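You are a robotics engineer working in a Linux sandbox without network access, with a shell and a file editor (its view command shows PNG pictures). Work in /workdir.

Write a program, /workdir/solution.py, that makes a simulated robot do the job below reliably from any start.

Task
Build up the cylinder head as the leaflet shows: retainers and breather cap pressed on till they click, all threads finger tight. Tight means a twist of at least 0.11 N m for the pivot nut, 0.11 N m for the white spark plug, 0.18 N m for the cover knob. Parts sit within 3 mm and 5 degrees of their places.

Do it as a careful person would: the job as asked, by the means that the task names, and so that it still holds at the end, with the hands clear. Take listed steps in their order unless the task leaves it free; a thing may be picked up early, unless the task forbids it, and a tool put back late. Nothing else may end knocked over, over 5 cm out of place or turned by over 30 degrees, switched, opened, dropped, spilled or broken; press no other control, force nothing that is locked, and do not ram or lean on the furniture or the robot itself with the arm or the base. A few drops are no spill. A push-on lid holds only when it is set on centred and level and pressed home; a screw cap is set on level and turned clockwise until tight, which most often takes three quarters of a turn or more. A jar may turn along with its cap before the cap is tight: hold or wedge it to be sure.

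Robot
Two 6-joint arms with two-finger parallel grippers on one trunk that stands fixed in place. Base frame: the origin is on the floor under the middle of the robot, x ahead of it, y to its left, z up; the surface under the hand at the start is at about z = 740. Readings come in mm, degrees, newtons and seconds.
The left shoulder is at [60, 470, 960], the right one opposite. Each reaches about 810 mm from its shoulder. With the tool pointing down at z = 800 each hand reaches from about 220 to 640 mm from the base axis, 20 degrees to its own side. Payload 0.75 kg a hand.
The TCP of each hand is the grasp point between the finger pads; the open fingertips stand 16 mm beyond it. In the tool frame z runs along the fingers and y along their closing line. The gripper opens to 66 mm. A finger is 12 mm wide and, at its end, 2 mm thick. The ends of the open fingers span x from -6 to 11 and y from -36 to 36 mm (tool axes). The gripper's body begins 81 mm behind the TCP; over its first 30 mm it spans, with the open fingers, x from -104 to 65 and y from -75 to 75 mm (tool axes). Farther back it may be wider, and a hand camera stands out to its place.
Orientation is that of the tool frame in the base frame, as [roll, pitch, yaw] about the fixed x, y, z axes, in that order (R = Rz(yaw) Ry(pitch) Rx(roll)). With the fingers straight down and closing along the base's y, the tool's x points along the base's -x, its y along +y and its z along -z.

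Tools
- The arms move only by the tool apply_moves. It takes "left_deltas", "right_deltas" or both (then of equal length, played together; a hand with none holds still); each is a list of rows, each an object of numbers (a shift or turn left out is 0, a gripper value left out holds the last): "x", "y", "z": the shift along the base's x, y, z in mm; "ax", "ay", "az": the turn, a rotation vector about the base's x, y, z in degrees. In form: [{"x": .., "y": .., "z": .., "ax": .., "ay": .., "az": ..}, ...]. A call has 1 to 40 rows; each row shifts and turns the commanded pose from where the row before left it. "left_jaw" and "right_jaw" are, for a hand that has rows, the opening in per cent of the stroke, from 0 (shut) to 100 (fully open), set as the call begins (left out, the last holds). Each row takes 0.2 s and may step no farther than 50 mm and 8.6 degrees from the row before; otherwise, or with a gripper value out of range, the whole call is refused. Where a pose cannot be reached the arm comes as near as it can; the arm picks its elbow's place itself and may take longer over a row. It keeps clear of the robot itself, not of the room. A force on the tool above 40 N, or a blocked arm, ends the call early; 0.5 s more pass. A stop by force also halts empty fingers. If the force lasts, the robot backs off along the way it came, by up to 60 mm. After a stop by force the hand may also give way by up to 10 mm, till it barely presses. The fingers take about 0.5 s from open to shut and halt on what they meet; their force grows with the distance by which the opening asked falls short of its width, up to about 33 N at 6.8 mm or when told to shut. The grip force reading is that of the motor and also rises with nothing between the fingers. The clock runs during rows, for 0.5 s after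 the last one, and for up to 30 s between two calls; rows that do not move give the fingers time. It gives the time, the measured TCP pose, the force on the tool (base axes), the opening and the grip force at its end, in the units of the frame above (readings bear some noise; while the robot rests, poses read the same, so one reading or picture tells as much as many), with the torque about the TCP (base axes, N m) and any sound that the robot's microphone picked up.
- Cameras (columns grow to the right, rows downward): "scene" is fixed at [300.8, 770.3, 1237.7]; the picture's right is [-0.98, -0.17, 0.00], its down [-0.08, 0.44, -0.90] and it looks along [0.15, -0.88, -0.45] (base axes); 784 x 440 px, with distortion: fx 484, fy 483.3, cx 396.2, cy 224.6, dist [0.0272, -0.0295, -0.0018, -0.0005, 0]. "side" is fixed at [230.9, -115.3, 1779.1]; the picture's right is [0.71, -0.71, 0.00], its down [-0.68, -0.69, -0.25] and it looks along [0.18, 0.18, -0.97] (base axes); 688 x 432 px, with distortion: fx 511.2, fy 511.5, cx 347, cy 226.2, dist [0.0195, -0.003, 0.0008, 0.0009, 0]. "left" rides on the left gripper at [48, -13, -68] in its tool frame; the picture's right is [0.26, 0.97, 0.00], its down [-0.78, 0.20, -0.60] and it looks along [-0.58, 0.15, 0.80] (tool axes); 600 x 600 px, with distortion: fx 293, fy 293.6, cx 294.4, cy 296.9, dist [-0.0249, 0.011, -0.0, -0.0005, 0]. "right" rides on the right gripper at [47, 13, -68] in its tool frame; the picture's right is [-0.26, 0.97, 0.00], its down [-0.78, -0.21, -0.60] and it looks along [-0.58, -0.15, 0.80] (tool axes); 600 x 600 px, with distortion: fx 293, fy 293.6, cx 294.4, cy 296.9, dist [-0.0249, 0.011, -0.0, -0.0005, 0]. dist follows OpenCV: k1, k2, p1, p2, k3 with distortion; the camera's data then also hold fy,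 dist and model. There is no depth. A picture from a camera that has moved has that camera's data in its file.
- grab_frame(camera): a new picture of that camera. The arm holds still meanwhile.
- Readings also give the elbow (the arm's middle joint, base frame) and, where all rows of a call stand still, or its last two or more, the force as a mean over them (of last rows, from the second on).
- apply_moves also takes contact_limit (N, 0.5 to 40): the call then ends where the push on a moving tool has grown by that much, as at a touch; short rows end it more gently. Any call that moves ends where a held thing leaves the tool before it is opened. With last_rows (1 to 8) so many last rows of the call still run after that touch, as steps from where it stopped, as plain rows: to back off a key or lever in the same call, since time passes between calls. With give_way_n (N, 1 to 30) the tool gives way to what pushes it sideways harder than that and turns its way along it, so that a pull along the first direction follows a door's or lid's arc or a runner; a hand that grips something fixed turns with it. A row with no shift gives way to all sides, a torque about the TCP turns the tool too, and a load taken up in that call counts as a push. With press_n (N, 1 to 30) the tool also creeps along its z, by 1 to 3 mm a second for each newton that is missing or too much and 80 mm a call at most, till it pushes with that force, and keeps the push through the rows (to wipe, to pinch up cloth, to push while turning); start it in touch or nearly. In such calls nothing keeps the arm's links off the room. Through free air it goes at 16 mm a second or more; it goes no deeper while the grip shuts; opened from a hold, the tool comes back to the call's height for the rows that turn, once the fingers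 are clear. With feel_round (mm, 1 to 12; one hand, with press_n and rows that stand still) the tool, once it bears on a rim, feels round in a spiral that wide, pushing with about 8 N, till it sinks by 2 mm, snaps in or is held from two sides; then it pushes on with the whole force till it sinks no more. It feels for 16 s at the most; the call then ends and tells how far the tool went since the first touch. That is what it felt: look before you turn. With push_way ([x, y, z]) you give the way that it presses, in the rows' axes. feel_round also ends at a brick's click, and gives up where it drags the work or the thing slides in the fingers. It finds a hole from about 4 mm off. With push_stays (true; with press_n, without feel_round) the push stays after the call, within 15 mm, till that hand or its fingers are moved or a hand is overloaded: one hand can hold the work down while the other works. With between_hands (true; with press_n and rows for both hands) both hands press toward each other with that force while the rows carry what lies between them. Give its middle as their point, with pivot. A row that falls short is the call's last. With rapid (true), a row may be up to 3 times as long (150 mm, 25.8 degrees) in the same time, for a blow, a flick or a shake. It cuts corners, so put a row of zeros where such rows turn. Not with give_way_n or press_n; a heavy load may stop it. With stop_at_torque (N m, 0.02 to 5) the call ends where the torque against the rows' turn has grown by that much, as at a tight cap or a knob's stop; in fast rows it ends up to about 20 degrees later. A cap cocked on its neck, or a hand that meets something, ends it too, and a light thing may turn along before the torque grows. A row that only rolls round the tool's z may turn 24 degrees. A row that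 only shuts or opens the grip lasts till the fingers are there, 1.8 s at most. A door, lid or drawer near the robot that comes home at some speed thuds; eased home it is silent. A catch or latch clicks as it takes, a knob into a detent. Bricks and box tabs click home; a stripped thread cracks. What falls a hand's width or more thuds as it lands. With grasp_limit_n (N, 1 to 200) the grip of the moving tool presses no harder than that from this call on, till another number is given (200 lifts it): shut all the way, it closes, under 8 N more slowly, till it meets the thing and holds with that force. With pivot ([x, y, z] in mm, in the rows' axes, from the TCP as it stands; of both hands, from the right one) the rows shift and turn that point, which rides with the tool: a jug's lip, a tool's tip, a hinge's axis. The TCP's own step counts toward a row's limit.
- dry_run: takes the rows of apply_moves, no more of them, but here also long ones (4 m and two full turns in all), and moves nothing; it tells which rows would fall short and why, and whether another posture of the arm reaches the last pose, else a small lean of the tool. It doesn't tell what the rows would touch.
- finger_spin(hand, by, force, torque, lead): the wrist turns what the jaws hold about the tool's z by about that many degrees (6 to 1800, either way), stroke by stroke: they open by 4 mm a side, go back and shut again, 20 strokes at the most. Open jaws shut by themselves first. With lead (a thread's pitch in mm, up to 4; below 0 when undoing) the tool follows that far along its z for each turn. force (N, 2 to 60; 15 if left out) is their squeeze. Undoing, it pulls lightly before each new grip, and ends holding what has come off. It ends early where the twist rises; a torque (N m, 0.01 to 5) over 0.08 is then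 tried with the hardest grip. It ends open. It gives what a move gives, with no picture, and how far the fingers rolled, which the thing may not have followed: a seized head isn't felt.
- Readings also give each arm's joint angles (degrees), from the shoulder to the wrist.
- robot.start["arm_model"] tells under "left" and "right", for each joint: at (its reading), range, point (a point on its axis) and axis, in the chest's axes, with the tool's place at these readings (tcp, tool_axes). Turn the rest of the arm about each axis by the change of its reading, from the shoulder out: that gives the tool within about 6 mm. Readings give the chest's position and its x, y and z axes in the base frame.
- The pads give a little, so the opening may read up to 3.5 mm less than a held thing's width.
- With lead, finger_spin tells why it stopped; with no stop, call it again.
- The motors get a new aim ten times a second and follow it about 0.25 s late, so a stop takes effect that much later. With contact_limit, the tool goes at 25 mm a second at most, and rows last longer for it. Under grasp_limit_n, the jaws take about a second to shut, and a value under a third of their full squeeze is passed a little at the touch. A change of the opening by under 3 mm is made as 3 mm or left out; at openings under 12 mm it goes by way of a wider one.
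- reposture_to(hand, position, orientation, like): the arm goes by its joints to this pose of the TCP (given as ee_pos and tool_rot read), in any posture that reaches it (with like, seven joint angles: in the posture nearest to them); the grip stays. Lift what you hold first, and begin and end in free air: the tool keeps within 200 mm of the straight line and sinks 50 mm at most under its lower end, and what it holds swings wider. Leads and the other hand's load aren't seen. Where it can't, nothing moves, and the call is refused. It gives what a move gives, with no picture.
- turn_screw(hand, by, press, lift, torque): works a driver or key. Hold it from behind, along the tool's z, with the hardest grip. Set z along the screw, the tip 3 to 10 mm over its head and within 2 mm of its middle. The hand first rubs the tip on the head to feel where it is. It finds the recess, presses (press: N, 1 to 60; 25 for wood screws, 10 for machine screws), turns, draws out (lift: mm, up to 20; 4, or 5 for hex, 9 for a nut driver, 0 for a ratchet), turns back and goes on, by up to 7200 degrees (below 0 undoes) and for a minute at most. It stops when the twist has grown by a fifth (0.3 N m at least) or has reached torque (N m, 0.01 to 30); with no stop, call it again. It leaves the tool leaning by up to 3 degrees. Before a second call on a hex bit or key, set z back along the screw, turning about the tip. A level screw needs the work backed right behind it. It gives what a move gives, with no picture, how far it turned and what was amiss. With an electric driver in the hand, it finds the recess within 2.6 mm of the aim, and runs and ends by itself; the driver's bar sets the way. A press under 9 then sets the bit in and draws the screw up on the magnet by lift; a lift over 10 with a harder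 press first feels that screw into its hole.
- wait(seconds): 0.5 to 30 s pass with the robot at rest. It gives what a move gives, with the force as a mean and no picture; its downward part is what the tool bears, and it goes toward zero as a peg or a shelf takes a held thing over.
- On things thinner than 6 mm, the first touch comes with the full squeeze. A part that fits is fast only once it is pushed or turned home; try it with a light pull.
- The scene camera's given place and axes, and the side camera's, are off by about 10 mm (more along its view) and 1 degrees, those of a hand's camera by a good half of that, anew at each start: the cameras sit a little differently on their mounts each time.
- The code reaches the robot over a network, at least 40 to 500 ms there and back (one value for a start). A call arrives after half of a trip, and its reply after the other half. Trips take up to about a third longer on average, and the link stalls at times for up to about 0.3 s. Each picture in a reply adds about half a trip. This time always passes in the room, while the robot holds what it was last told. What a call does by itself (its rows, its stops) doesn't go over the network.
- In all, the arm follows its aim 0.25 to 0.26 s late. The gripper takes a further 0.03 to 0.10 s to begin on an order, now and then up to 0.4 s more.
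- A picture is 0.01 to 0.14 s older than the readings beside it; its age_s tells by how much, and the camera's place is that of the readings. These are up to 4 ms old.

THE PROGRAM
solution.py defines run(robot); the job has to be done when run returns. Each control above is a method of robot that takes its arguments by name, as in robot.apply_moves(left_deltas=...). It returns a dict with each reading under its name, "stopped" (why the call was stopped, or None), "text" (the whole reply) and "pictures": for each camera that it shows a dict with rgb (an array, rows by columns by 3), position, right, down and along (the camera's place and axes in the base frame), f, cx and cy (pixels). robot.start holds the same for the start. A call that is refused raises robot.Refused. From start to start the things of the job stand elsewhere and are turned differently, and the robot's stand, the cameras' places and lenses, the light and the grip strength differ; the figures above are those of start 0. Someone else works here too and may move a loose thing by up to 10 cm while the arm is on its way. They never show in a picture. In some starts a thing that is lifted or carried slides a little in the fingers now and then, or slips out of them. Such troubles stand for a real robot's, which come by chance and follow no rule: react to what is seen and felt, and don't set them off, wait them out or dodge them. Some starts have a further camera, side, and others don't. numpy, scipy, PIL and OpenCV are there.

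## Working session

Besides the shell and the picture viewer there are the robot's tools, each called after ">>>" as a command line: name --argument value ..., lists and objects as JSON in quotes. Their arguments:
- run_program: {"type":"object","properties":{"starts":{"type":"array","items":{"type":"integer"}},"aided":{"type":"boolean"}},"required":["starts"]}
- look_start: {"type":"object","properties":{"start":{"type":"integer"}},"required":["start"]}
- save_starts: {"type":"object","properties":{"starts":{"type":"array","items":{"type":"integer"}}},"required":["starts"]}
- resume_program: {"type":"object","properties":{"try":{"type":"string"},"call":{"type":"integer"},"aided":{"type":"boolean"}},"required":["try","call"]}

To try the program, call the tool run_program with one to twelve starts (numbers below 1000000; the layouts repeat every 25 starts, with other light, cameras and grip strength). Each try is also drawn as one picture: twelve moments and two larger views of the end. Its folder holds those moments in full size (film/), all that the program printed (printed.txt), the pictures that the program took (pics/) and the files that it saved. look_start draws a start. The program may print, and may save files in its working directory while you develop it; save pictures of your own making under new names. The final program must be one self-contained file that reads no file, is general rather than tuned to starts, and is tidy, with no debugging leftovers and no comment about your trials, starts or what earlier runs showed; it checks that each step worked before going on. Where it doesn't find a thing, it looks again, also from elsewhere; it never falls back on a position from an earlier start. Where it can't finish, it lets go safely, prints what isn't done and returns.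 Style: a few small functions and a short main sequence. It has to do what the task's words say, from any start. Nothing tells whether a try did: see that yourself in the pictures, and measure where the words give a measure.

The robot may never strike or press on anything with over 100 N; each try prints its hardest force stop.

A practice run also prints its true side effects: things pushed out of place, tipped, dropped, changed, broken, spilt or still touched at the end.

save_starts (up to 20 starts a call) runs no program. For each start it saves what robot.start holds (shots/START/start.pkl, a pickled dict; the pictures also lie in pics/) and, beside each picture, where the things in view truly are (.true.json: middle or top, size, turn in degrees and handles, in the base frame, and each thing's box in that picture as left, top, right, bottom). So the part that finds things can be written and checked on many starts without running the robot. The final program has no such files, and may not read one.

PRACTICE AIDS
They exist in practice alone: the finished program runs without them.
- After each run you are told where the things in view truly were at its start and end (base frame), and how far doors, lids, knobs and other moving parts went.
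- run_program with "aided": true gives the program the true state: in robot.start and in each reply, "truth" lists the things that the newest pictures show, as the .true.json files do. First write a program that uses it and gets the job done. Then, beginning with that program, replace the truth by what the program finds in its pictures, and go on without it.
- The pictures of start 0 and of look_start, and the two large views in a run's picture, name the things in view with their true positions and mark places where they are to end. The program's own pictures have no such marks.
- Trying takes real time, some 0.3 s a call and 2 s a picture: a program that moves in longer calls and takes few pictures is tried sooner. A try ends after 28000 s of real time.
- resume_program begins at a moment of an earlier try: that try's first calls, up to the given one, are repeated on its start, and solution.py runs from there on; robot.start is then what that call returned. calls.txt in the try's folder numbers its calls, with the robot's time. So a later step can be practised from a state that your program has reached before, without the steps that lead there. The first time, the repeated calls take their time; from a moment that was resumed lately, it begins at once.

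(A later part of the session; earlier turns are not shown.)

```bash
cd /workdir && cat src/world.py src/kin.py src/parts.py
```

```text
from sight import *

# ---------------------------------------------------------------- the work
# Work frame: the origin is on the board under the middle of the head, x points to the leaflet.

BOARD_SIZE, BOARD_MIDDLE, BOARD_THICK = (309, 721), (-30.1, 0), 10
TABLE_HEIGHT = 740
SIDES = (20, -20)

# size, middle, corner radius, bottom and top
BLOCKS = [(BOARD_SIZE, BOARD_MIDDLE, 0, -BOARD_THICK, 0), ((32.6, 82.6), (80.3, 175.5), 4, 0, 29.5),
          ((39.7, 90.9), (82.5, -176.3), 4, 0, 21), ((34.4, 34.4), (18.2, -165.6), 4, 0, 11.3),
          ((8, 120), (-52.5, -165), 0, 0, 8), ((8, 120), (-97.5, -165), 0, 0, 8),
          ((159.5, 163.5), (0, 0), 5, 0, 11), ((141.6, 100.4), (0, 0), 18.5, 11, 90), ((98, 94), (18, 0), 18.5, 90, 98)]
TUB = prism(plate((320, 250), 0, -BOARD_THICK, (250, -560)), 85)
TABLE = prism(plate((3000, 3000), 0, -500), -BOARD_THICK)

BLUE, YELLOW, CORK, RED, BLACK, WHITE, STEEL = range(7)


def fixtures(more_solids=(), more_rims=()):
    """The board with its print, the holders and the bare head."""
    solids = [prism(plate(size, radius, bottom, middle), top) for size, middle, radius, bottom, top in BLOCKS]
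    solids += [post(7.4, 98, 118, (18, 0))]
    for y in SIDES:
        solids += [post(5.5, 98, 128, (18, y)), post(3.8, 128, 147, (18, y)), post(2.6, 104, 127, (-4, y))]
    rims = [ring(11.6, 98, (-54.2, 0)), ring(7.9, 98, (-54.2, 0)), plate((77.2, 71.5), 7.4, 104, (18, 0)),
            ring(7.2, 21, (82.5, -150.6)), ring(3.1, 21, (82.5, -205.8)), ring(4.7, 11.3, (18.2, -165.6))]
    prints = [ring(13.9, 0, (x, y)) for x in (-125, -65) for y in (150, 200)]
    prints += [ring(11.8, 0, (x, 270.1)) for x in (-124.7, -65)]
    prints += [plate((66.8, 25.3), 5, 0, (3.5, y)) for y in (150, 200)]
    prints += [plate((167.2, 172.2), 5, 0), plate((107.2, 104.2), 5, 0, (-15.2, -285.7))]
    return Shape([*solids, *more_solids], [*rims, *more_rims], prints, step=4)


@cache
def floor_map():
    heights = np.full((1600, 1600), -BOARD_THICK, np.float32)
    for size, middle, radius, _, top in BLOCKS:
        cv2.fillConvexPoly(heights, np.int32(np.rint(2 * plate(size, radius, 0, middle)[:, 1::-1] + 800)), top)
    return heights


def floor_height(xy):
    """The height of what a thing would rest on there."""
    cells = np.rint(2 * xy[..., :2] + 800).astype(int).clip(0, 1599)
    return floor_map()[cells[..., 0], cells[..., 1]].astype(float)


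class Relief:
    """A height map of convex bodies on the table, also widened by several margins."""

    CELL, SIZE, MARGINS = 1.5, np.array([640, 1000]), np.float32([-1.5, 0, 1.5, 3, 4.5, 7.5, 12, 24])

    def __init__(self, bodies):
        top, sky = np.full(self.SIZE, -BOARD_THICK, np.float32), 1e6 * Z
        for corners in bodies:
            window = tuple(slice(low, high + 1) for low, high in zip(self.cells(corners.min(0)), self.cells(corners.max(0))))
            xy = (np.mgrid[window].reshape(2, -1).T - self.SIZE / 2) * self.CELL
            height = sky[2] * (1 - entry(faces(corners), sky, np.c_[xy, np.zeros(len(xy))] - sky))
            top[window] = np.maximum(top[window], height.reshape(top[window].shape))
        layers = [cv2.erode(top, None), top]
        for k in range(round(self.MARGINS[-1] / self.CELL)):
            layers.append(cv2.dilate(layers[-1], cv2.getStructuringElement((cv2.MORPH_RECT, cv2.MORPH_CROSS)[k % 2], (3, 3))))
        self.tops = np.array([layers[round(margin / self.CELL) + 1].ravel() for margin in self.MARGINS])

    def cells(self, points):
        return np.rint(points[..., :2] / self.CELL + self.SIZE / 2).astype(int).clip(0, self.SIZE - 1)

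    def room(self, points):
        """How far, at the least, each set of points keeps from the bodies; negative where it cuts in."""
        cells = self.cells(points) @ (self.SIZE[1], 1)
        return np.max([np.minimum((points[..., 2] - top[cells]).min(-1), margin) for top, margin in zip(self.tops, self.MARGINS)], 0)


def find_board(pictures):
    """The rough pose of the work frame in the base frame, from the board's green."""
    grid = np.dstack([*np.mgrid[0:1000:8, -1000:1000:8], np.full((125, 250), TABLE_HEIGHT + BOARD_THICK)])
    green, seen = np.zeros((2, *grid.shape[:2]), np.float32)
    for picture in pictures:
        points = apply(inv(picture.pose), grid)
        r, g, b = sample(cv2.blur(np.float32(picture.rgb), (3, 3)), picture.pixels(points)).transpose(2, 0, 1) + 4
        shown = picture.shows(points.reshape(-1, 3)).reshape(seen.shape)
        green += shown * (g > 1.27 * r) * (g > b) * (b > 0.7 * g)
        seen += shown * (g > 0.4 * np.percentile(picture.rgb, 90))
    vote, fits = green / np.maximum(np.maximum(seen, green), 1), []
    for yaw in np.arange(-30, 30.1, 1.5):
        cells = np.dstack(np.mgrid[-440:441:8, -440:441:8]) @ turn(yaw * Z)[:2, :2]
        inside = (np.abs(cells - BOARD_MIDDLE) < np.divide(BOARD_SIZE, 2)).all(2) & (np.abs(cells) > 80).any(2)
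        score = cv2.filter2D(vote, -1, np.float32(inside), borderType=cv2.BORDER_CONSTANT)
        score = cv2.GaussianBlur(score, (0, 0), 2)
        fits.append((score.max(), yaw, grid.reshape(-1, 3)[score.argmax()]))
    score, yaw, place = max(fits, key=lambda found: found[0] * (1 - (found[1] / 100) ** 2))
    return pose(place, turn(yaw * Z)) if score > 300 else None
from world import *

# ---------------------------------------------------------------- the arms' build

UPPER, FORE, HAND, BEND = 305.86, 300.0, 199.7, 11.236
LIMITS = np.array([(-170, 170), (-100, 66), (16, 170), (-165, 165), (10, 121), (-170, 170)])
DOWN = np.diag([-1.0, 1, -1])
STROKE = 66.0
FINGER_TIP = np.array([(-1.32, -0.1, 14.7), (8.43, 0.04, 15), (8.28, 1.9, 15), (-1.3, 1.9, 14.7)])
FINGER_ROOT = np.array([(-13.83, 3.4, -20), (15.03, 3.85, -20), (15.3, 17.28, -20), (-13.8, 17.3, -20)])


def forward(q):
    """The tool's pose, from the shoulder, at these joint angles."""
    waist = turn(q[0] * Z)
    fore = waist @ turn((q[1] + q[2]) * Y)
    tool = fore @ turn(q[3] * Z) @ turn(q[4] * Y) @ turn(q[5] * Z)
    return pose(UPPER * waist @ turn((q[1] + BEND) * Y) @ Z + FORE * fore @ Z + HAND * tool @ Z, tool)


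def inverse(tool):
    """Joint angles for poses from the shoulder; beyond reach the elbow is dead straight, which is past its limit."""
    x, y, z = np.moveaxis(tool[..., :3, 3] - HAND * tool[..., :3, 2], -1, 0)
    elbow = np.arccos(np.clip((x * x + y * y + z * z - UPPER ** 2 - FORE ** 2) / (2 * UPPER * FORE), -1, 1))
    waist, upper = np.arctan2(y, x), np.arctan2(np.hypot(x, y), z) - np.arctan2(FORE * np.sin(elbow), UPPER + FORE * np.cos(elbow))
    m = Rotation.from_euler("yz", np.stack([upper + elbow, waist], -1)).inv().as_matrix() @ tool[..., :3, :3]
    wrist = np.arctan2(m[..., 1, 2], m[..., 0, 2]), np.arccos(m[..., 2, 2].clip(-1, 1)), np.arctan2(m[..., 2, 1], -m[..., 2, 0])
    return np.degrees(np.stack([waist, upper, elbow, *wrist], -1)) + (0, -BEND, BEND, 0, 0, 0)


def allowed(q, margin=0):
    margin = margin * np.array([1, 0.5, 1, 1, 1, 1])
    return ((LIMITS[:, 0] + margin < q) & (q < LIMITS[:, 1] - margin)).all(-1)


def fingers(gap, length=1.0, margin=0.0):
    """Corners of both fingers; `length` 1 reaches 35 mm back from the tips."""
    corners = np.vstack([FINGER_TIP, FINGER_TIP + length * (FINGER_ROOT - FINGER_TIP)])
    corners = corners + margin * np.array([(-1, -1, 1), (1, -1, 1), (1, 1, 1), (-1, 1, 1)] * 2)
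    return [(corners + gap / 2 * Y) * (1, s, 1) for s in (1, -1)]


def finger_outline(gap):
    pairs = ((0, 4), (0, 1), (2, 6))
    return Shape([], lines=[finger[[a, b]] for finger in fingers(gap, 0.9) for a, b in pairs], step=1.0)


class Calibration:
    """Kalman filter of what one arm's readings leave out.

    State: the work's place and turn (4), the camera's seat (6), steady (6) and passing (6) joint errors.
    """

    PRIOR = np.r_[25, 25, 3, 3, 5, 5, 8, 0.7, 0.7, 0.7, 1.5, 1, 1, 3, 2.5, 4, np.zeros(6)]
    PLAY = np.array([0.1, 0.12, 0.12, 0.25, 0.25, 0.3])

    def __init__(self, work, mount):
        self.work, self.mount, self.q = work, mount, None
        self.state, self.spread = np.zeros(22), np.diag(self.PRIOR ** 2)

    def base(self, state=None):
        """The shoulder's pose in the work frame."""
        s = self.state if state is None else state
        return inv(self.work @ pose(s[:3], turn(s[3] * Z)))

    def offset(self, state=None):
        s = self.state if state is None else state
        return s[10:16] + s[16:]

    def tool(self, q, state=None):
        return self.base(state) @ forward(q + self.offset(state))

    def seat(self, state=None):
        return self.mount @ nudge((self.state if state is None else state)[4:10])

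    def travel(self, q):
        """The passing errors fade as the joints move."""
        way = 1e3 if self.q is None else np.abs(q - self.q) + 0.1 * np.abs(q - self.q).max()
        keep = np.r_[np.ones(16), np.exp(-(way + 0.3) / 12) * np.ones(6)]
        self.q, self.state = q, self.state * keep
        self.spread = keep[:, None] * self.spread * keep + np.diag((1 - keep ** 2) * np.r_[np.zeros(16), self.PLAY] ** 2)

    def follow(self, motion):
        """The board has made this motion."""
        self.work = inv(self.base()) @ motion @ self.base() @ self.work

    def loosen(self, mm):
        """The board may have shifted by about that much."""
        self.spread = self.spread + np.diag(np.r_[mm, mm, 0, mm / 4, np.zeros(18)] ** 2)

    def learn(self, picture, shape, frame_of, least=0.65):
        """Correct the state from a shape that stands at frame_of(state) before the camera; gives the share of it that was found."""
        root = np.linalg.cholesky(self.spread + 1e-9 * np.eye(22))
        views, x = [(picture, shape)], np.zeros(22)

        def place(x):
            return [frame_of(self.state + root @ x)]

        found = list(linearise(views, place, x))
        if not found or len(found[0][1]) < 40:
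            return None
        doubt = np.median(norm(found[0][4], axis=(1, 2)))
        for attempt in range(4 if doubt > 4 else 1):
            if doubt > 4:
                x = search(views, place, x, np.geomspace(doubt, 3, int(doubt ** 0.4) + 7), attempt)
            x, information, share = fit(views, place, x, (7, 4, 2, 2))
            if share > least:
                break
        self.debug = doubt, x @ x, len(found[0][1])  # dev
        if share > least:
            self.state, self.spread = self.state + root @ x, root @ inv(information) @ root.T
        return share
from kin import *

# ---------------------------------------------------------------- the parts
# A part's frame has its origin in the middle of its underside.

UPRIGHT, FLIPPED, LYING, ON_EDGE = (turn(degrees * X) for degrees in (0, 180, 90, -90))
Grip = namedtuple("Grip", "frame width fee")


@dataclass(eq=False)
class Kind:
    name: str
    pieces: list            # corners and colour of each convex piece
    rims: list
    rests: list             # the ways it may come to lie
    grips: list
    clear: float            # heights over its place: clear of all on the head,
    ledge: float            # caught, being off centre,
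    loose: float = 0        # resting loosely,
    drops: tuple = (0,)     # and how far above that it may be let go
    lean: float = 54        # of the hand, at the most, when it goes in
    topple: float = 0       # tilt from which it falls back to rest
    turns: int = 24         # how often in a full turn it looks the same
    reversible: bool = False
    coiled: bool = False    # only its outline tells its pose
    weight: float = 0       # height of its centre of mass over its middle
    click: tuple = None     # height of its top and the fingers' gap, for pressing it on
    thread: tuple = None    # pitch, and height and width of where the fingers turn it

    def __post_init__(self):
        solids, self.tints = [corners for corners, _ in self.pieces], np.array([tint for _, tint in self.pieces])
        low, high = np.vstack(solids).min(0), np.vstack(solids).max(0)
        self.middle, self.size, self.breadth = (low + high) / 2, norm(high - low), min(high - low)
        self.shape = Shape(solids, self.rims, step=1 + (self.size > 120))
        self.shape.rows[:, 12] *= not self.coiled
        self.sketch = Shape(solids, self.rims, step=min(self.size, 2.5 * self.breadth + 15) / 12)
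        corners = self.shape.corners[ConvexHull(self.shape.corners).vertices]
        self.hull = np.vstack([self.sketch.skin[:, :3], corners[::1 + (self.turns > 6)]])
        self.long = X if self.turns < 3 else Z

    def alike(self, frame):
        """The poses that can't be told from this one."""
        ends = [frame, frame @ about(self.middle, 180 * X)][:1 + self.reversible]
        return np.array([end @ pose(rotation=turn(360 * k / self.turns * Z)) for end in ends for k in range(self.turns)])

    def nearest(self, frame, other):
        """Of the poses that can't be told from this one, that which is turned most like the other."""
        frame = min(self.alike(frame), key=lambda like: norm((like - other)[:3, :3]))
        return frame @ pose(rotation=turn(turn_vector(inv(frame) @ other) * Z * (self.turns > 6)))


def hexagon(across, bottom, top):
    return post(across / 3 ** 0.5, bottom, top, sides=6)


def lathe(*profile):
    return np.vstack([ring(radius, z) for radius, z in profile])


def bore(radius, top):
    return [ring(radius, top), ring(radius, 0)[::-1]]


def band(outer, inner, top):
    """A flat loop as convex pieces."""
    pairs = zip(outer, inner, np.roll(outer, 1, 0), np.roll(inner, 1, 0))
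    return [prism(np.array(corners), top) for corners in pairs]


def grips(middle, width, headings=(0,), roll=0, fee=0):
    """The fingers close along the y of a grip's frame."""
    return [Grip(pose(middle, turn(roll * X) @ turn(heading * Z)), width, fee) for heading in headings]


SPRING = Kind("valve spring", [(lathe((8.5, 0), (9.5, 1), (9.5, 20), (8.5, 21)), BLUE)], bore(7.5, 21), [UPRIGHT, LYING],
              grips((0, 0, 15), 19) + grips((0, 0, 10.5), 21, roll=90, fee=12), clear=35, ledge=32, topple=24, reversible=True, coiled=True)
RETAINER = Kind("spring retainer", [(post(10.2, 0, 6.7), BLACK)], bore(4.1, 6.7), [UPRIGHT, LYING],
                grips((0, 0, 6.3), 20), clear=13, ledge=9.7, loose=1, topple=44, reversible=True, click=(7.5, 12.5))
ROD = Kind("push rod", [(lathe((1, 0), (2.6, 0.8), (3.5, 2.5), (3.5, 91.5), (2.6, 93.2), (1, 94)), STEEL)], [], [LYING],
           grips((0, 0, 85), 6.5), clear=61, ledge=57.5, lean=72, reversible=True)
ROCKER = Kind("rocker arm", [(prism(np.vstack([ring(5.4, 0, (-21.8, 0)), ring(7.7, 0, (23.5, 0))]), 10), STEEL),
                             (prism(np.vstack([ring(8.5, 0), ring(5, 0, (-12, 0), 4), ring(5, 0, (12, 0), 4)]), 10), STEEL),
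                             (lathe((5.5, 10), (4.1, 12.2), (1.5, 13.3)) + 24 * X, STEEL)],
              [*bore(4.5, 10), ring(5.6, 10, (24, 0))], [UPRIGHT, LYING, ON_EDGE],
              grips((2, 0, 6.5), 16.4, (0, 180)) + grips((4, 0, 5), 10, (0, 180), roll=90)
              + grips((-19, 0, 6), 11.4, (0, 180), fee=8) + grips((21, 0, 6), 15.2, (0, 180), fee=8), clear=23, ledge=19.8, topple=46, turns=1)
NUT = Kind("pivot nut", [(hexagon(13.6, 1.2, 12.6), YELLOW), (post(8.3, 0, 1.2), YELLOW)], bore(4.3, 12.6), [UPRIGHT, FLIPPED, LYING],
           grips((0, 0, 8.5), 13.5) + grips((0, 0, 7), 15.7, (30,), fee=8), clear=13, ledge=9.8, loose=8, topple=22, turns=6,
           thread=(1.25, 8.8, 13.5))
PLUG = Kind("spark plug", [(post(6.7, 1, 17.5), STEEL), (post(9.2, 17.5, 25.4), STEEL), (hexagon(20.9, 25.4, 35.3), STEEL),
                           (lathe((6, 35.3), (5.4, 69.5)), WHITE), (post(2, 69.5, 77), STEEL)], [], [turn(95 * X)],
            grips((0, 0, 44), 11.5, (0, 15, 30, 45)) + grips((0, 0, 60), 11, (0, 15, 30, 45), fee=6) + grips((0, 0, 10), 13.2, (0, 15, 30, 45), fee=6),
            clear=20, ledge=16.6, loose=3.6, lean=100, turns=6, weight=-10, thread=(1.25, 31, 21))
GASKET = Kind("gasket", [(piece, CORK) for piece in band(plate((98, 94), 18, 0), plate((80, 76), 9, 0), 4)], [], [UPRIGHT],
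              [grip for x, y, heading in ((-40.5, 38.5, 45), (-27, 42.5, 0), (0, 42.5, 0), (27, 42.5, 0), (40.5, 38.5, -45), (44.5, 0, 90))
               for grip in grips((x, y, 6.3), 9, (heading, heading + 180))], clear=58, ledge=14.5, drops=(7, 9, 12, 16), turns=2)
COVER = Kind("rocker cover", [(prism(plate((87, 82.2), 11.7, 3), 53.5), RED), (prism(plate((98, 94), 17.6, 0), 3), RED),
                              (prism(plate((65, 35.5), 8.5, 53.5, (6.5, 0)), 65), RED)],
             [ring(3.2, 65), ring(4.6, 65, (28, 0))], [UPRIGHT], grips((0, 0, 60.5), 35, (0, 180)), clear=54, ledge=2.5, turns=1)
KNOB = Kind("cover knob", [(post(13.3, 65, 76), BLACK), (post(6, 59.5, 65), STEEL), (post(2.6, 0, 59.5), STEEL)], [], [turn(82 * X)],
            grips((0, 0, 69.5), 26) + grips((0, 0, 48), 5.2, fee=6), clear=60, ledge=57, loose=6, lean=100, weight=12, thread=(1.0, 70, 26))
CAP = Kind("breather cap", [(lathe((8.8, 9.3), (8.8, 21.3), (6.6, 24)), YELLOW), (lathe((3.3, 0), (4.2, 1.5), (4.2, 9.3)), STEEL)], [],
           [LYING], grips((0, 0, 16), 17.5) + grips((0, 0, 12), 24, roll=90, fee=12), clear=12, ledge=9.3, loose=0.8, lean=100, weight=4, click=(24, 0))


@dataclass(eq=False)
class Part:
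    kind: Kind
    goal: np.ndarray
    pose: np.ndarray = None     # None while it isn't known
    last_seen: np.ndarray = None
    holder: np.ndarray = None   # its pose in the holder, if it comes in one
    perched: bool = False       # in a holder or on the head, not lying on the ground
    placed: bool = False
    done: bool = False
    fixture: bool = False
    awkward: bool = False       # it lay out of easy reach

    def solids(self):
        return [] if self.pose is None or self.fixture else moved(self.kind.shape.solids, self.pose)

    def bodies(self):
        return [] if self.pose is None or self.fixture else [apply(self.pose, corners) for corners in self.kind.shape.bodies]

    def middle(self):
        return apply(self.pose, self.kind.middle)

    def seat(self):
        return lifted(self.goal, self.kind.loose)

    def on_table(self):
        return apply(self.pose, self.kind.hull)[:, 2].min() < 3 - BOARD_THICK

    def lose(self):
        self.last_seen = self.last_seen if self.pose is None else self.middle()
        self.pose, self.perched, self.placed = None, False, False


def parts_list():
    """In the leaflet's order."""
    pairs = [(SPRING, -4, 96), (RETAINER, -4, 118.5), (ROD, 42, 38), (ROCKER, 18, 128.5), (NUT, 18, 138.6)]
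    singles = [(PLUG, -54.2, 81.4), (GASKET, 18, 98), (COVER, 18, 102), (KNOB, 18, 110), (CAP, 46, 157.7)]
    parts = [Part(kind, pose((x, y, z))) for kind, x, z in pairs for y in SIDES]
    for part, y in zip((part for part in parts if part.kind is ROD), (150, 200)):
        part.pose = part.holder = pose((80.3, y, 0))
        part.perched = True
    return parts + [Part(kind, pose((x, 0, z))) for kind, x, z in singles]
```

```bash
cd /workdir && cat src/find.py
```

```text
from parts import *

# ---------------------------------------------------------------- finding things

BOARD_COLOUR = np.float32([0.5, 0.72, 0.637])
SHEET = pose((0, 0, -BOARD_THICK), np.c_[-Y, (0.5, 0, 0.866), (-0.866, 0, 0.5)])
SHEET_REDS = np.vstack([ring(9, 0, (-36, 66), 8), ring(8, 0, (83, 147), 8), ring(16, 0, (121, 55), 12)])
SHEET_EDGES = Shape([prism(plate((420, 300), 0, -2, (0, 152)), 0)], [plate((69, 67), 0, 0, (121, 48))], step=4)
STAND = np.vstack([apply(SHEET, SHEET_EDGES.corners), plate((1, 440), 0, -BOARD_THICK, (190, 0))])


def depth_map(picture, solids):
    """For each pixel its ray, and how deep in the picture that meets one of the solids."""
    height, width = picture.rgb.shape[:2]
    grid = np.float32(np.mgrid[1.5:width:4, 1.5:height:4].T)
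    matrix = np.vstack([np.c_[np.diag(picture.focal), picture.centre], Z])
    flat = cv2.undistortPoints(grid.reshape(-1, 1, 2), matrix, picture.dist)[:, 0]
    rays = np.c_[flat, np.ones(len(flat))] @ picture.pose[:3, :3].T
    depth = np.min([entry(solid, picture.pose[:3, 3], rays) for solid in solids] + [np.full(len(rays), 3000)], 0)
    return (cv2.resize(np.float32(a).reshape(*grid.shape[:2], -1), (width, height)) for a in (rays, depth))


def ground(picture, rays):
    """Masks of the pixels that should show bare board and bare table."""
    eye = picture.pose[:3, 3]
    reach = [(eye[2] - z) / np.maximum(-rays[..., 2], 1e-3) for z in (0, -BOARD_THICK)]
    top, low = ((np.abs(eye[:2] + rays[..., :2] * t[..., None] - BOARD_MIDDLE) - np.divide(BOARD_SIZE, 2)).max(2) for t in reach)
    free = cv2.erode(np.uint8(picture.depth > reach[0] - 1), np.ones((3, 3))) > 0
    return free & (top < -1), free & (top > 1) & (low > 1) & (low < 170) & (eye[0] + rays[..., 0] * reach[1] > -215)


def log_colour(picture, board):
    """Colour in logarithms, balanced on the board's green."""
    rgb = cv2.GaussianBlur(np.float32(picture.rgb), (0, 0), 1) + 4
    green = rgb[..., 1] > 1.2 * rgb[..., 0]
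    green &= board if (green & board).sum() > 500 else green
    return np.log(rgb * BOARD_COLOUR / (np.median(rgb[green], 0) if green.any() else 150 * BOARD_COLOUR))


def study(picture, solids):
    """Note, for each pixel, how far off the known things are and how much it looks like each of the parts' colours."""
    rays, picture.depth = depth_map(picture, solids + picture.fingers)
    board, table = ground(picture, rays)
    colour = log_colour(picture, board)
    red, blue = colour[..., 0] - colour[..., 1], colour[..., 2] - colour[..., 1]
    odd = colour - board[..., None] * np.log(BOARD_COLOUR)
    off_hue = np.hypot(odd[..., 0] - odd[..., 1], odd[..., 2] - odd[..., 1])
    bare, light = board | table, 0
    for blur, spread in ((75, 1.0), (37, 0.3), (25, 0.15)):
        weight = np.float32(bare * np.exp(-(off_hue / 0.12) ** 2 - ((odd[..., 1] - light) / spread) ** 2))
        total, count = (cv2.blur(cv2.blur(a, (blur, blur)), (blur, blur)) for a in (weight * odd[..., 1], weight))
        light = (total + 0.01 * light) / (count + 0.01)
    shade = colour[..., 1] - light
    glare = board & (unit(rays)[..., 2] < -0.93) & (np.hypot(red, blue) < 0.17) & (shade < 0.25)
    maps = [cv2.dilate((blue - 0.17) / 0.1, np.ones((3, 3))), np.minimum((-blue - 0.3) / 0.12, (0.27 - red) / 0.07),
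            np.min([(red - 0.19) / 0.06, (0.45 - red) / 0.06, (-blue - 0.18) / 0.08], 0), (red - 0.42) / 0.2,
            np.where(glare & (shade > -0.75), 0.4, bare * np.minimum((-shade - 0.65) / 0.25, (0.28 - np.abs(red - 0.03)) / 0.08)),
            bare * np.minimum((shade - np.where(board, -0.2, 0.03)) / 0.1, (0.22 - np.hypot(red, blue)) / 0.08)]
    unusual = np.maximum(off_hue / 0.12, np.abs(odd[..., 1] - light) / 0.17) - 1
    maps.append(bare * np.maximum(np.minimum(unusual, -np.max(maps[YELLOW:BLACK], 0)), -0.6))
    picture.tints = np.clip(maps, -1, 1).astype(np.float16)
    picture.tints[:WHITE, picture.rgb.min(2) > 235] = 0


def hide(picture, solids):
    """Take what these solids cover out of a studied picture."""
    _, depth = depth_map(picture, solids)
    covered = cv2.dilate(np.uint8(depth < picture.depth), np.ones((3, 3))) > 0
    picture.depth = np.minimum(picture.depth, depth)
    picture.tints[:, covered] = np.minimum(picture.tints[:, covered], 0)


def spot(picture, points):
    """Pixels of points in the camera's frame, their rows and columns, and whether nothing known hides them."""
    uv = picture.pixels(points)
    u, v = (np.clip(np.rint(uv[..., k]).astype(int), 0, picture.rgb.shape[1 - k] - 1) for k in (0, 1))
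    inside = (np.abs(uv[..., 0] - u) < 1) & (np.abs(uv[..., 1] - v) < 1) & (points[..., 2] > 15)
    return uv, v, u, inside & (points[..., 2] < picture.depth[v, u] + 4)


def find_leaflet(pictures):
    """The pose of the leaflet's foot, from its red drawings; None where they don't show."""
    frames = np.array([pose((x, y, 0), turn(yaw * Z)) for x in range(140, 271, 10) for y in range(-200, 201, 10) for yaw in range(-18, 19, 3)])
    score = 0
    for picture in pictures:
        _, v, u, seen = spot(picture, apply_each(inv(picture.pose) @ frames @ SHEET, SHEET_REDS))
        score = score + (seen * np.float32(picture.tints[RED, v, u])).mean(1)

    def place(x):
        return frames[score.argmax()] @ nudge((8 * x[0], 8 * x[1], 0, 0, 0, 3 * x[2]))

    x, _, _ = fit([(p, SHEET_EDGES) for p in pictures], lambda x: [inv(p.pose) @ place(x) @ SHEET for p in pictures], np.zeros(3), (14, 8, 4))
    return place(x) if score.max() > 0.4 else None


def resting(kind, places, turns):
    """Poses with the part's middle over each place, set down on what is there, and by how much each would rock."""
    frames = np.tile(np.eye(4), (len(places), 1, 1))
    frames[:, :3, :3] = turns
    frames[:, :3, 3] = np.c_[places, np.zeros(len(places))] - turns @ kind.middle
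    points = apply_each(frames, kind.hull)
    gap = points[..., 2] - floor_height(points)
    frames[:, 2, 3] -= gap.min(1)
    gap -= gap.min(1, keepdims=True)
    lever = points[..., :2] - apply_each(frames, kind.middle + [kind.weight * Z])[..., :2]
    rock = np.max([np.where(lever @ way[:2] > -1, gap, 99).min(1) for way in ring(1, 0, sides=6)], 0)
    return frames, rock


def settled(kind, frame):
    """The pose into which a part falls from this one, on flat ground."""
    up = frame[2, :3]
    ups = [(like[:3, :3] @ rest[2]) for like in kind.alike(np.eye(4)) for rest in kind.rests]
    near = max(ups, key=lambda other: other @ up)
    rotation = frame[:3, :3] @ turn(unit(np.cross(near, up)) * angle(near, up))
    return resting(kind, apply(frame, kind.middle)[None, :2], rotation[None])[0][0]


def likeness(picture, kind, frames, blur):
    """For each pose the evidence in a picture, from -1 to 1, and how much of the part would show."""
    views, skin, rows = inv(picture.pose) @ frames, kind.sketch.skin, kind.sketch.rows
    eyes = inv(views)[:, :3, 3]

    def facing(points, normals):
        return eyes @ normals.T - (points * normals).sum(1)

    def mean(values, weights):
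        return np.bincount(n, values * weights, len(frames)) / (np.bincount(n, weights, len(frames)) + 1e-9)

    area = facing(skin[:, :3], skin[:, 3:6])
    n, k = np.nonzero(area > 0)
    _, v, u, seen = spot(picture, apply_each(views, skin[:, :3])[n, k])
    colour, shown = (mean(seen * a, area[n, k]) for a in (picture.tints[kind.tints[skin[k, 6].astype(int)], v, u], 1))
    f1, f2 = (facing(rows[:, :3], rows[:, i:i + 3]) > 0 for i in (6, 9))
    n, k = np.nonzero((f1 != f2) | (f1 & (rows[:, 12] != Shape.SMOOTH)))
    points, ways = np.einsum("nij,nkj->kni", views[n, :3, :3], rows[k, :6].reshape(-1, 2, 3))
    uv, _, _, seen = spot(picture, points + views[n, :3, 3])
    miss = picture.misfit(uv, picture.pixels(points + ways + views[n, :3, 3]) - uv)
    scale = 1.5 + blur * picture.focal[0] / views[n, 2, 3].clip(30)
    return (colour + mean(seen * (1 - 2 * np.minimum(miss / scale, 1)), rows[k, 13])) / 2, shown


def evidence(pictures, kind, frames, blur):
    """Mean likeness over the pictures, in which the nearer count more."""
    total, weight = 0, 0.4
    for picture in pictures:
        near = 150 / np.maximum(norm(frames[:, :3, 3] - picture.pose[:3, 3], axis=1), 120)
        like, shown = likeness(picture, kind, frames, blur)
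        total, weight = total + near * like, weight + near * shown
    return total / weight


def sightings(pictures, kind, middle, reach):
    """Places round a middle where, seen from above, the colours lie as the part's would; best first."""
    grid = np.dstack(np.meshgrid(*[np.arange(m - r, m + r + 1, 2.0) for m, r in zip(middle, reach)], indexing="ij"))
    points = np.dstack([grid, floor_height(grid) + min(kind.breadth / 2.5, 30)])
    total, count = 0, 0.4
    for picture in pictures:
        _, v, u, seen = spot(picture, apply(inv(picture.pose), points))
        total, count = total + seen * np.float32(picture.tints[:, v, u]), count + seen
    votes, skin, half, score = np.float32(total / count), kind.shape.skin, int(kind.size / 4) + 1, -1
    for yaw in range(0, 360, 15):
        cells = np.rint((skin[:, :3] - kind.middle) @ (turn(yaw * Z) @ kind.rests[0])[:2].T / 2).astype(int) + half
        stamps = np.zeros((len(votes), 2 * half + 1, 2 * half + 1), np.float32)
        stamps[kind.tints[skin[:, 6].astype(int)], cells[:, 0], cells[:, 1]] = 1
        score = np.maximum(score, sum(cv2.filter2D(votes[k], -1, stamps[k] / stamps.sum(), borderType=cv2.BORDER_CONSTANT) for k in set(kind.tints)))
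    peaks = (score >= cv2.dilate(score, np.ones((9, 9)))) & (score > 0.03)
    found = []
    for place in grid[peaks][np.argsort(-score[peaks])]:
        if all(norm(place - other) > kind.size / 6 + 10 for other in found):
            found.append(place)
    return found


def best_views(pictures, point, count=3):
    def worth(picture):
        points = apply(inv(picture.pose), point + ring(12, 3, sides=8))
        return spot(picture, points)[3].mean() / norm(points[0])

    return [picture for picture in sorted(pictures, key=worth, reverse=True)[:count] if worth(picture) > 0]


def climb(pictures, kind, places, turns, blurs, keep):
    """Random hill climbing from each of these poses, of which fewer go on at each stage."""
    rng, propped = np.random.default_rng(0), 25 if kind.size > 45 else 7
    for blur, count in zip(blurs, keep):
        tries = max(5, 200 // len(places))
        kin = np.repeat(np.arange(len(places)), tries)
        shake = blur * rng.normal(size=(len(kin), 5)) * rng.choice((0, 0.3, 1), (len(kin), 5))
        shake[::tries] = 0
        places, turns = places[kin] + 0.7 * shake[:, :2], Rotation.from_rotvec(shake[:, 2:] * 3 / kind.size) * turns[kin]
        frames, rock = resting(kind, places, turns.as_matrix())
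        usual = np.abs(frames[:, 2, 2] - kind.rests[0][2, 2]) < 0.4
        score = evidence(pictures, kind, frames, blur) - np.minimum(rock / (propped + 10 * blur), 3 / propped) + 0.04 * usual
        best = score.reshape(-1, tries).argmax(1) + np.arange(0, len(kin), tries)
        best = best[np.argsort(-score[best])[:count]]
        places, turns = places[best], turns[best]
    return score[best[0]], frames[best[0]]


def match(pictures, kind, place):
    """The evidence for the part lying about there, and its likeliest pose."""
    pictures = best_views(pictures, np.r_[place, floor_height(place) + 5])
    leans = (0, 0.35, -0.35) if np.ptp(floor_height(place + ring(kind.size / 2, 0)[:, :2])) else (0,)
    turns = Rotation.from_matrix([turn(yaw * Z) @ turn(np.degrees(lean) * np.cross(Z, rest @ kind.long) + 0) @ rest
                                  for rest in kind.rests for lean in leans for yaw in range(0, 360, 20)])
    places = np.tile(place, (len(turns), 1))
    score, frame = climb(pictures, kind, places, turns, np.geomspace(2 + kind.size / 25, 1, 6), (40, 24, 12, 6, 3, 1))
    return compare(pictures, kind, frame) if score > -0.1 else (score, frame)


def compare(pictures, kind, frame):
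    """The likeliest of a pose and those that look much like it: end for end, or rolled over."""
    if kind in (COVER, GASKET):
        changes = [turn(yaw * Z) for yaw in range(0, 360, 90)]
    else:
        rolls = range(0, 360, 90) if kind.turns < 3 else range(0, 360 // kind.turns, 20)
        changes = [turn(flip * Y) @ turn(roll * kind.long) for flip in (0, 180) for roll in rolls]
    shifts = np.outer(np.array([0, -1, 1]) * min(kind.size / 6, 10), frame[:3, :3] @ kind.long)
    places = np.repeat(apply(frame, kind.middle) + shifts, len(changes), 0)[:, :2]
    turns = Rotation.from_matrix(np.tile(frame[:3, :3] @ changes, (len(shifts), 1, 1)))
    return climb(pictures, kind, places, turns, (2.5, 2, 1.4, 1, 0.6), (12, 6, 3, 2, 1))


def filled(picture):
    """A picture that shows only the springs, as solid blots."""
    colour, blots = log_colour(picture, False), np.zeros_like(picture.rgb)
    blue = cv2.morphologyEx(np.uint8(colour[..., 2] - colour[..., 1] > 0.2), cv2.MORPH_OPEN, np.ones((2, 2)))
    for outline in cv2.findContours(cv2.morphologyEx(blue, cv2.MORPH_CLOSE, np.ones((9, 9))), cv2.RETR_EXTERNAL, cv2.CHAIN_APPROX_SIMPLE)[0]:
        cv2.fillConvexPoly(blots, cv2.convexHull(outline), (200, 200, 200))
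    return picture.repainted(blots)


def refit(kind, frame, pictures, spread, axes=None, wide=False):
    """A pose near `frame` fitted to the pictures' edges, and the share of them that were found.

    How large the part seems tells little of how far off it is, so its scale is left free.
    """
    middle = pose(kind.middle)
    axes = pose(apply(frame, kind.middle)) if axes is None else axes
    views, x = [(filled(picture) if kind.coiled else picture, kind.shape) for picture in pictures], np.zeros(7)

    def at(x):
        return axes @ nudge(x[:6] * spread) @ inv(axes) @ frame

    def place(x):
        scaled = at(x) @ middle @ pose(rotation=np.eye(3) * (1 + x[6] * min(0.05, 1.5 / kind.size))) @ inv(middle)
        return [inv(picture.pose) @ scaled for picture in pictures]

    if wide:
        x = search(views, place, x, np.geomspace(25, 3, 9))
    x, _, share = fit(views, place, x, (8, 5, 3, 2))
    return kind.nearest(at(x), frame), share


def track(kind, frame, picture, spread, leeway, usual=0.75, axes=None):
    """Like refit; but where less than the usual share is found, the part may have shifted by the leeway. Tells whether it has."""
    near = refit(kind, frame, [picture], spread, axes)
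    far = refit(kind, frame, [picture], leeway, axes, wide=True) if near[1] < usual - 0.1 else near
    return (*far, True) if far[1] > max(near[1] + 0.1, 0.5) else (*near, False)


def polish(kind, frame, pictures):
    """Fit a resting part closely; one that stands on flat ground is set dead level."""
    axis = frame[:3, 2]
    up = Z * np.sign(axis[2])
    level = angle(axis, up) < 14 and (kind is GASKET or not np.ptp(floor_height(apply(frame, kind.hull))))
    if level:
        frame = about(apply(frame, kind.middle), unit(np.cross(axis, up)) * angle(axis, up)) @ frame
    for _ in range(2):
        frame = resting(kind, apply(frame, kind.middle)[None, :2], frame[None, :3, :3])[0][0]
        frame, _ = refit(kind, frame, pictures, (2, 2, 0.1, 0.05, 0.05, 8) if level else (2, 2, 0.3, 3, 3, 5))
    if kind.turns > 6 and not level:
        frame = frame @ pose(rotation=turn(bearing(frame[2, :2]) * Z))
    return frame


def overlap(a, b):
    """Whether two (kind, pose) take up the same room."""
    return any((depth_outside(moved(k1.shape.solids, f1), apply(f2, k2.sketch.skin[:, :3])) < 2).mean() > 0.25
               for (k1, f1), (k2, f2) in ((a, b), (b, a)))


def allot(leads, wanted):
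    """Of the (evidence, kind, pose) leads those that fit together best, at most as many of each kind as are wanted."""
    if not leads:
        return []
    rows = [[lead[1] is kind for lead in leads] for kind in wanted]
    clashes = [np.isin(np.arange(len(leads)), pair) for pair in itertools.combinations(range(len(leads)), 2)
               if overlap(leads[pair[0]][1:], leads[pair[1]][1:])]
    limits = LinearConstraint(np.array(rows + clashes, float), 0, [*wanted.values()] + [1] * len(clashes))
    worth = [score * kind.size ** 0.25 for score, kind, _ in leads]
    chosen = milp(-np.array(worth), constraints=limits, integrality=1, bounds=(0, 1)).x > 0.5
    return sorted(itertools.compress(leads, chosen), key=lambda lead: -lead[0])


class Scene:
    """What stands where, as far as it is known."""

    GROUPS = [COVER], [GASKET], [SPRING, NUT, CAP], [KNOB, PLUG, ROCKER, RETAINER, ROD]
    LOOKALIKES = {NUT: CAP, RETAINER: KNOB}

    def __init__(self, deck):
        self.fixtures, self.parts, self.refuted = fixtures(), parts_list(), []
        self.tub, self.deck, self.stand = TUB, deck, STAND * (1, 1.6, 1) + 170 * X
        self.home, self.leaflet_found = np.eye(4), False    # home: where the board stood at first

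    @property
    def furniture(self):
        return [faces(corners) for corners in (TABLE, self.tub, self.deck)]

    @property
    def leaflet(self):
        return faces(self.stand)

    def follow(self, motion):
        """The board has made this motion; what touches the table has stayed behind."""
        back = inv(motion)
        self.home, self.refuted = back @ self.home, []
        self.tub, self.deck, self.stand = (apply(back, corners) for corners in (self.tub, self.deck, self.stand))
        for part in self.parts:
            if part.pose is not None and part.on_table():
                part.pose = settled(part.kind, back @ part.pose)

    def relief(self, *but):
        bodies = [body for part in self.parts if part not in but for body in part.bodies()]
        return Relief([*self.fixtures.bodies, self.tub, self.deck, self.stand, *bodies])

    def part_solids(self, *but):
        return [solid for part in self.parts if part not in but for solid in part.solids()]

    def obstacles(self, *but):
        return [*self.fixtures.solids, *self.furniture, self.leaflet, *self.part_solids(*but)]

    def screen(self, picture, part):
        """Note in a picture all that may hide this part."""
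        picture.blind = moved(picture.fingers + self.obstacles(part), inv(picture.pose))

    def take_in(self, cover):
        """Once the cover is on, the cameras go by it, and what goes into it follows it."""
        self.fixtures, cover.fixture = fixtures(cover.bodies(), [apply(cover.pose, rim) for rim in cover.kind.rims]), True
        for part in self.parts[self.parts.index(cover) + 1:]:
            part.goal = pose((cover.pose @ inv(cover.goal) @ part.goal)[:3, 3])

    def place_leaflet(self, pictures):
        for picture in pictures:
            picture.blind = moved(picture.fingers + self.fixtures.solids, inv(picture.pose))
            study(picture, self.fixtures.solids + self.furniture)
        found = find_leaflet(pictures)
        if found is not None:
            self.stand, self.leaflet_found = apply(found, STAND), True

    def leads(self, kind, pictures, places, least):
        """Evidence, kind and pose for each place at which such a part may lie."""
        for place in places:
            score, frame = match(pictures, kind, place)
            doubts = sum(other is kind and norm(apply(frame, kind.middle) - where) < 15 for other, where in self.refuted)
            doubts += self.leaflet_found and depth_outside([self.leaflet], apply(frame, kind.hull)).min() < -7
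            if score > least:
                yield score * 0.3 ** doubts, kind, frame

    def locate(self, parts, pictures, middle=(20, 0), reach=(240, 450), hints=(), least=0.02):
        """Look for these parts in the pictures; one that isn't there is left without a pose."""
        for part in parts:
            part.lose()
        for picture in pictures:
            study(picture, [*self.fixtures.solids, *self.furniture, self.leaflet])
            hide(picture, self.part_solids())
            self.screen(picture, None)
        for group in self.GROUPS:
            wanted, leads = Counter(part.kind for part in parts if part.kind in group), []
            for kind, count in wanted.items():
                places = sightings(pictures, kind, middle, reach)[:2 if hints else 4 + count]
                leads += self.leads(kind, pictures, [*hints, *places], least)
            for score, kind, frame in allot(leads, wanted):
                part = next(part for part in parts if part.kind is kind and part.pose is None)
                part.pose = polish(kind, frame, best_views(pictures, apply(frame, kind.middle)))
                part.score = score  # dev
                for picture in pictures:
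                    hide(picture, part.solids())

    def shows(self, part, picture, frame, share):
        """Whether a fit that found this share of the edges is borne out by the picture's colours and clearer edges."""
        study(picture, self.obstacles(part))
        like, shown = likeness(picture, part.kind, frame[None], 1)
        return share + 2 * like[0] / max(shown[0], 0.1) > 0.5

    def refute(self, part):
        """What was taken for this part may be something else."""
        part.lose()
        self.refuted.append((part.kind, part.last_seen))

    def confirm(self, part, picture):
        """Check in a close picture that the part is where it was believed to be, and how it lies."""
        kind, place = part.kind, part.middle()
        if part.perched:
            part.pose, share, _ = track(kind, part.pose, picture, (1, 1, 0.3, 1, 1, 3), (5, 5, 4, 8, 8, 15))
            if not self.shows(part, picture, part.pose, share):
                part.lose()
        else:
            rivals = {other: other.pose for other in self.parts if other.kind is self.LOOKALIKES.get(kind) and not other.perched}
            self.locate([part, *rivals], [picture], place[:2], [20 + kind.size / 2] * 2, [place[:2]], least=0.12)
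            for other, former in rivals.items():
                other.pose = other.pose if part.pose is None and other.pose is not None else former
        if part.pose is None:
            self.refute(part)
        return part.pose is not None
```

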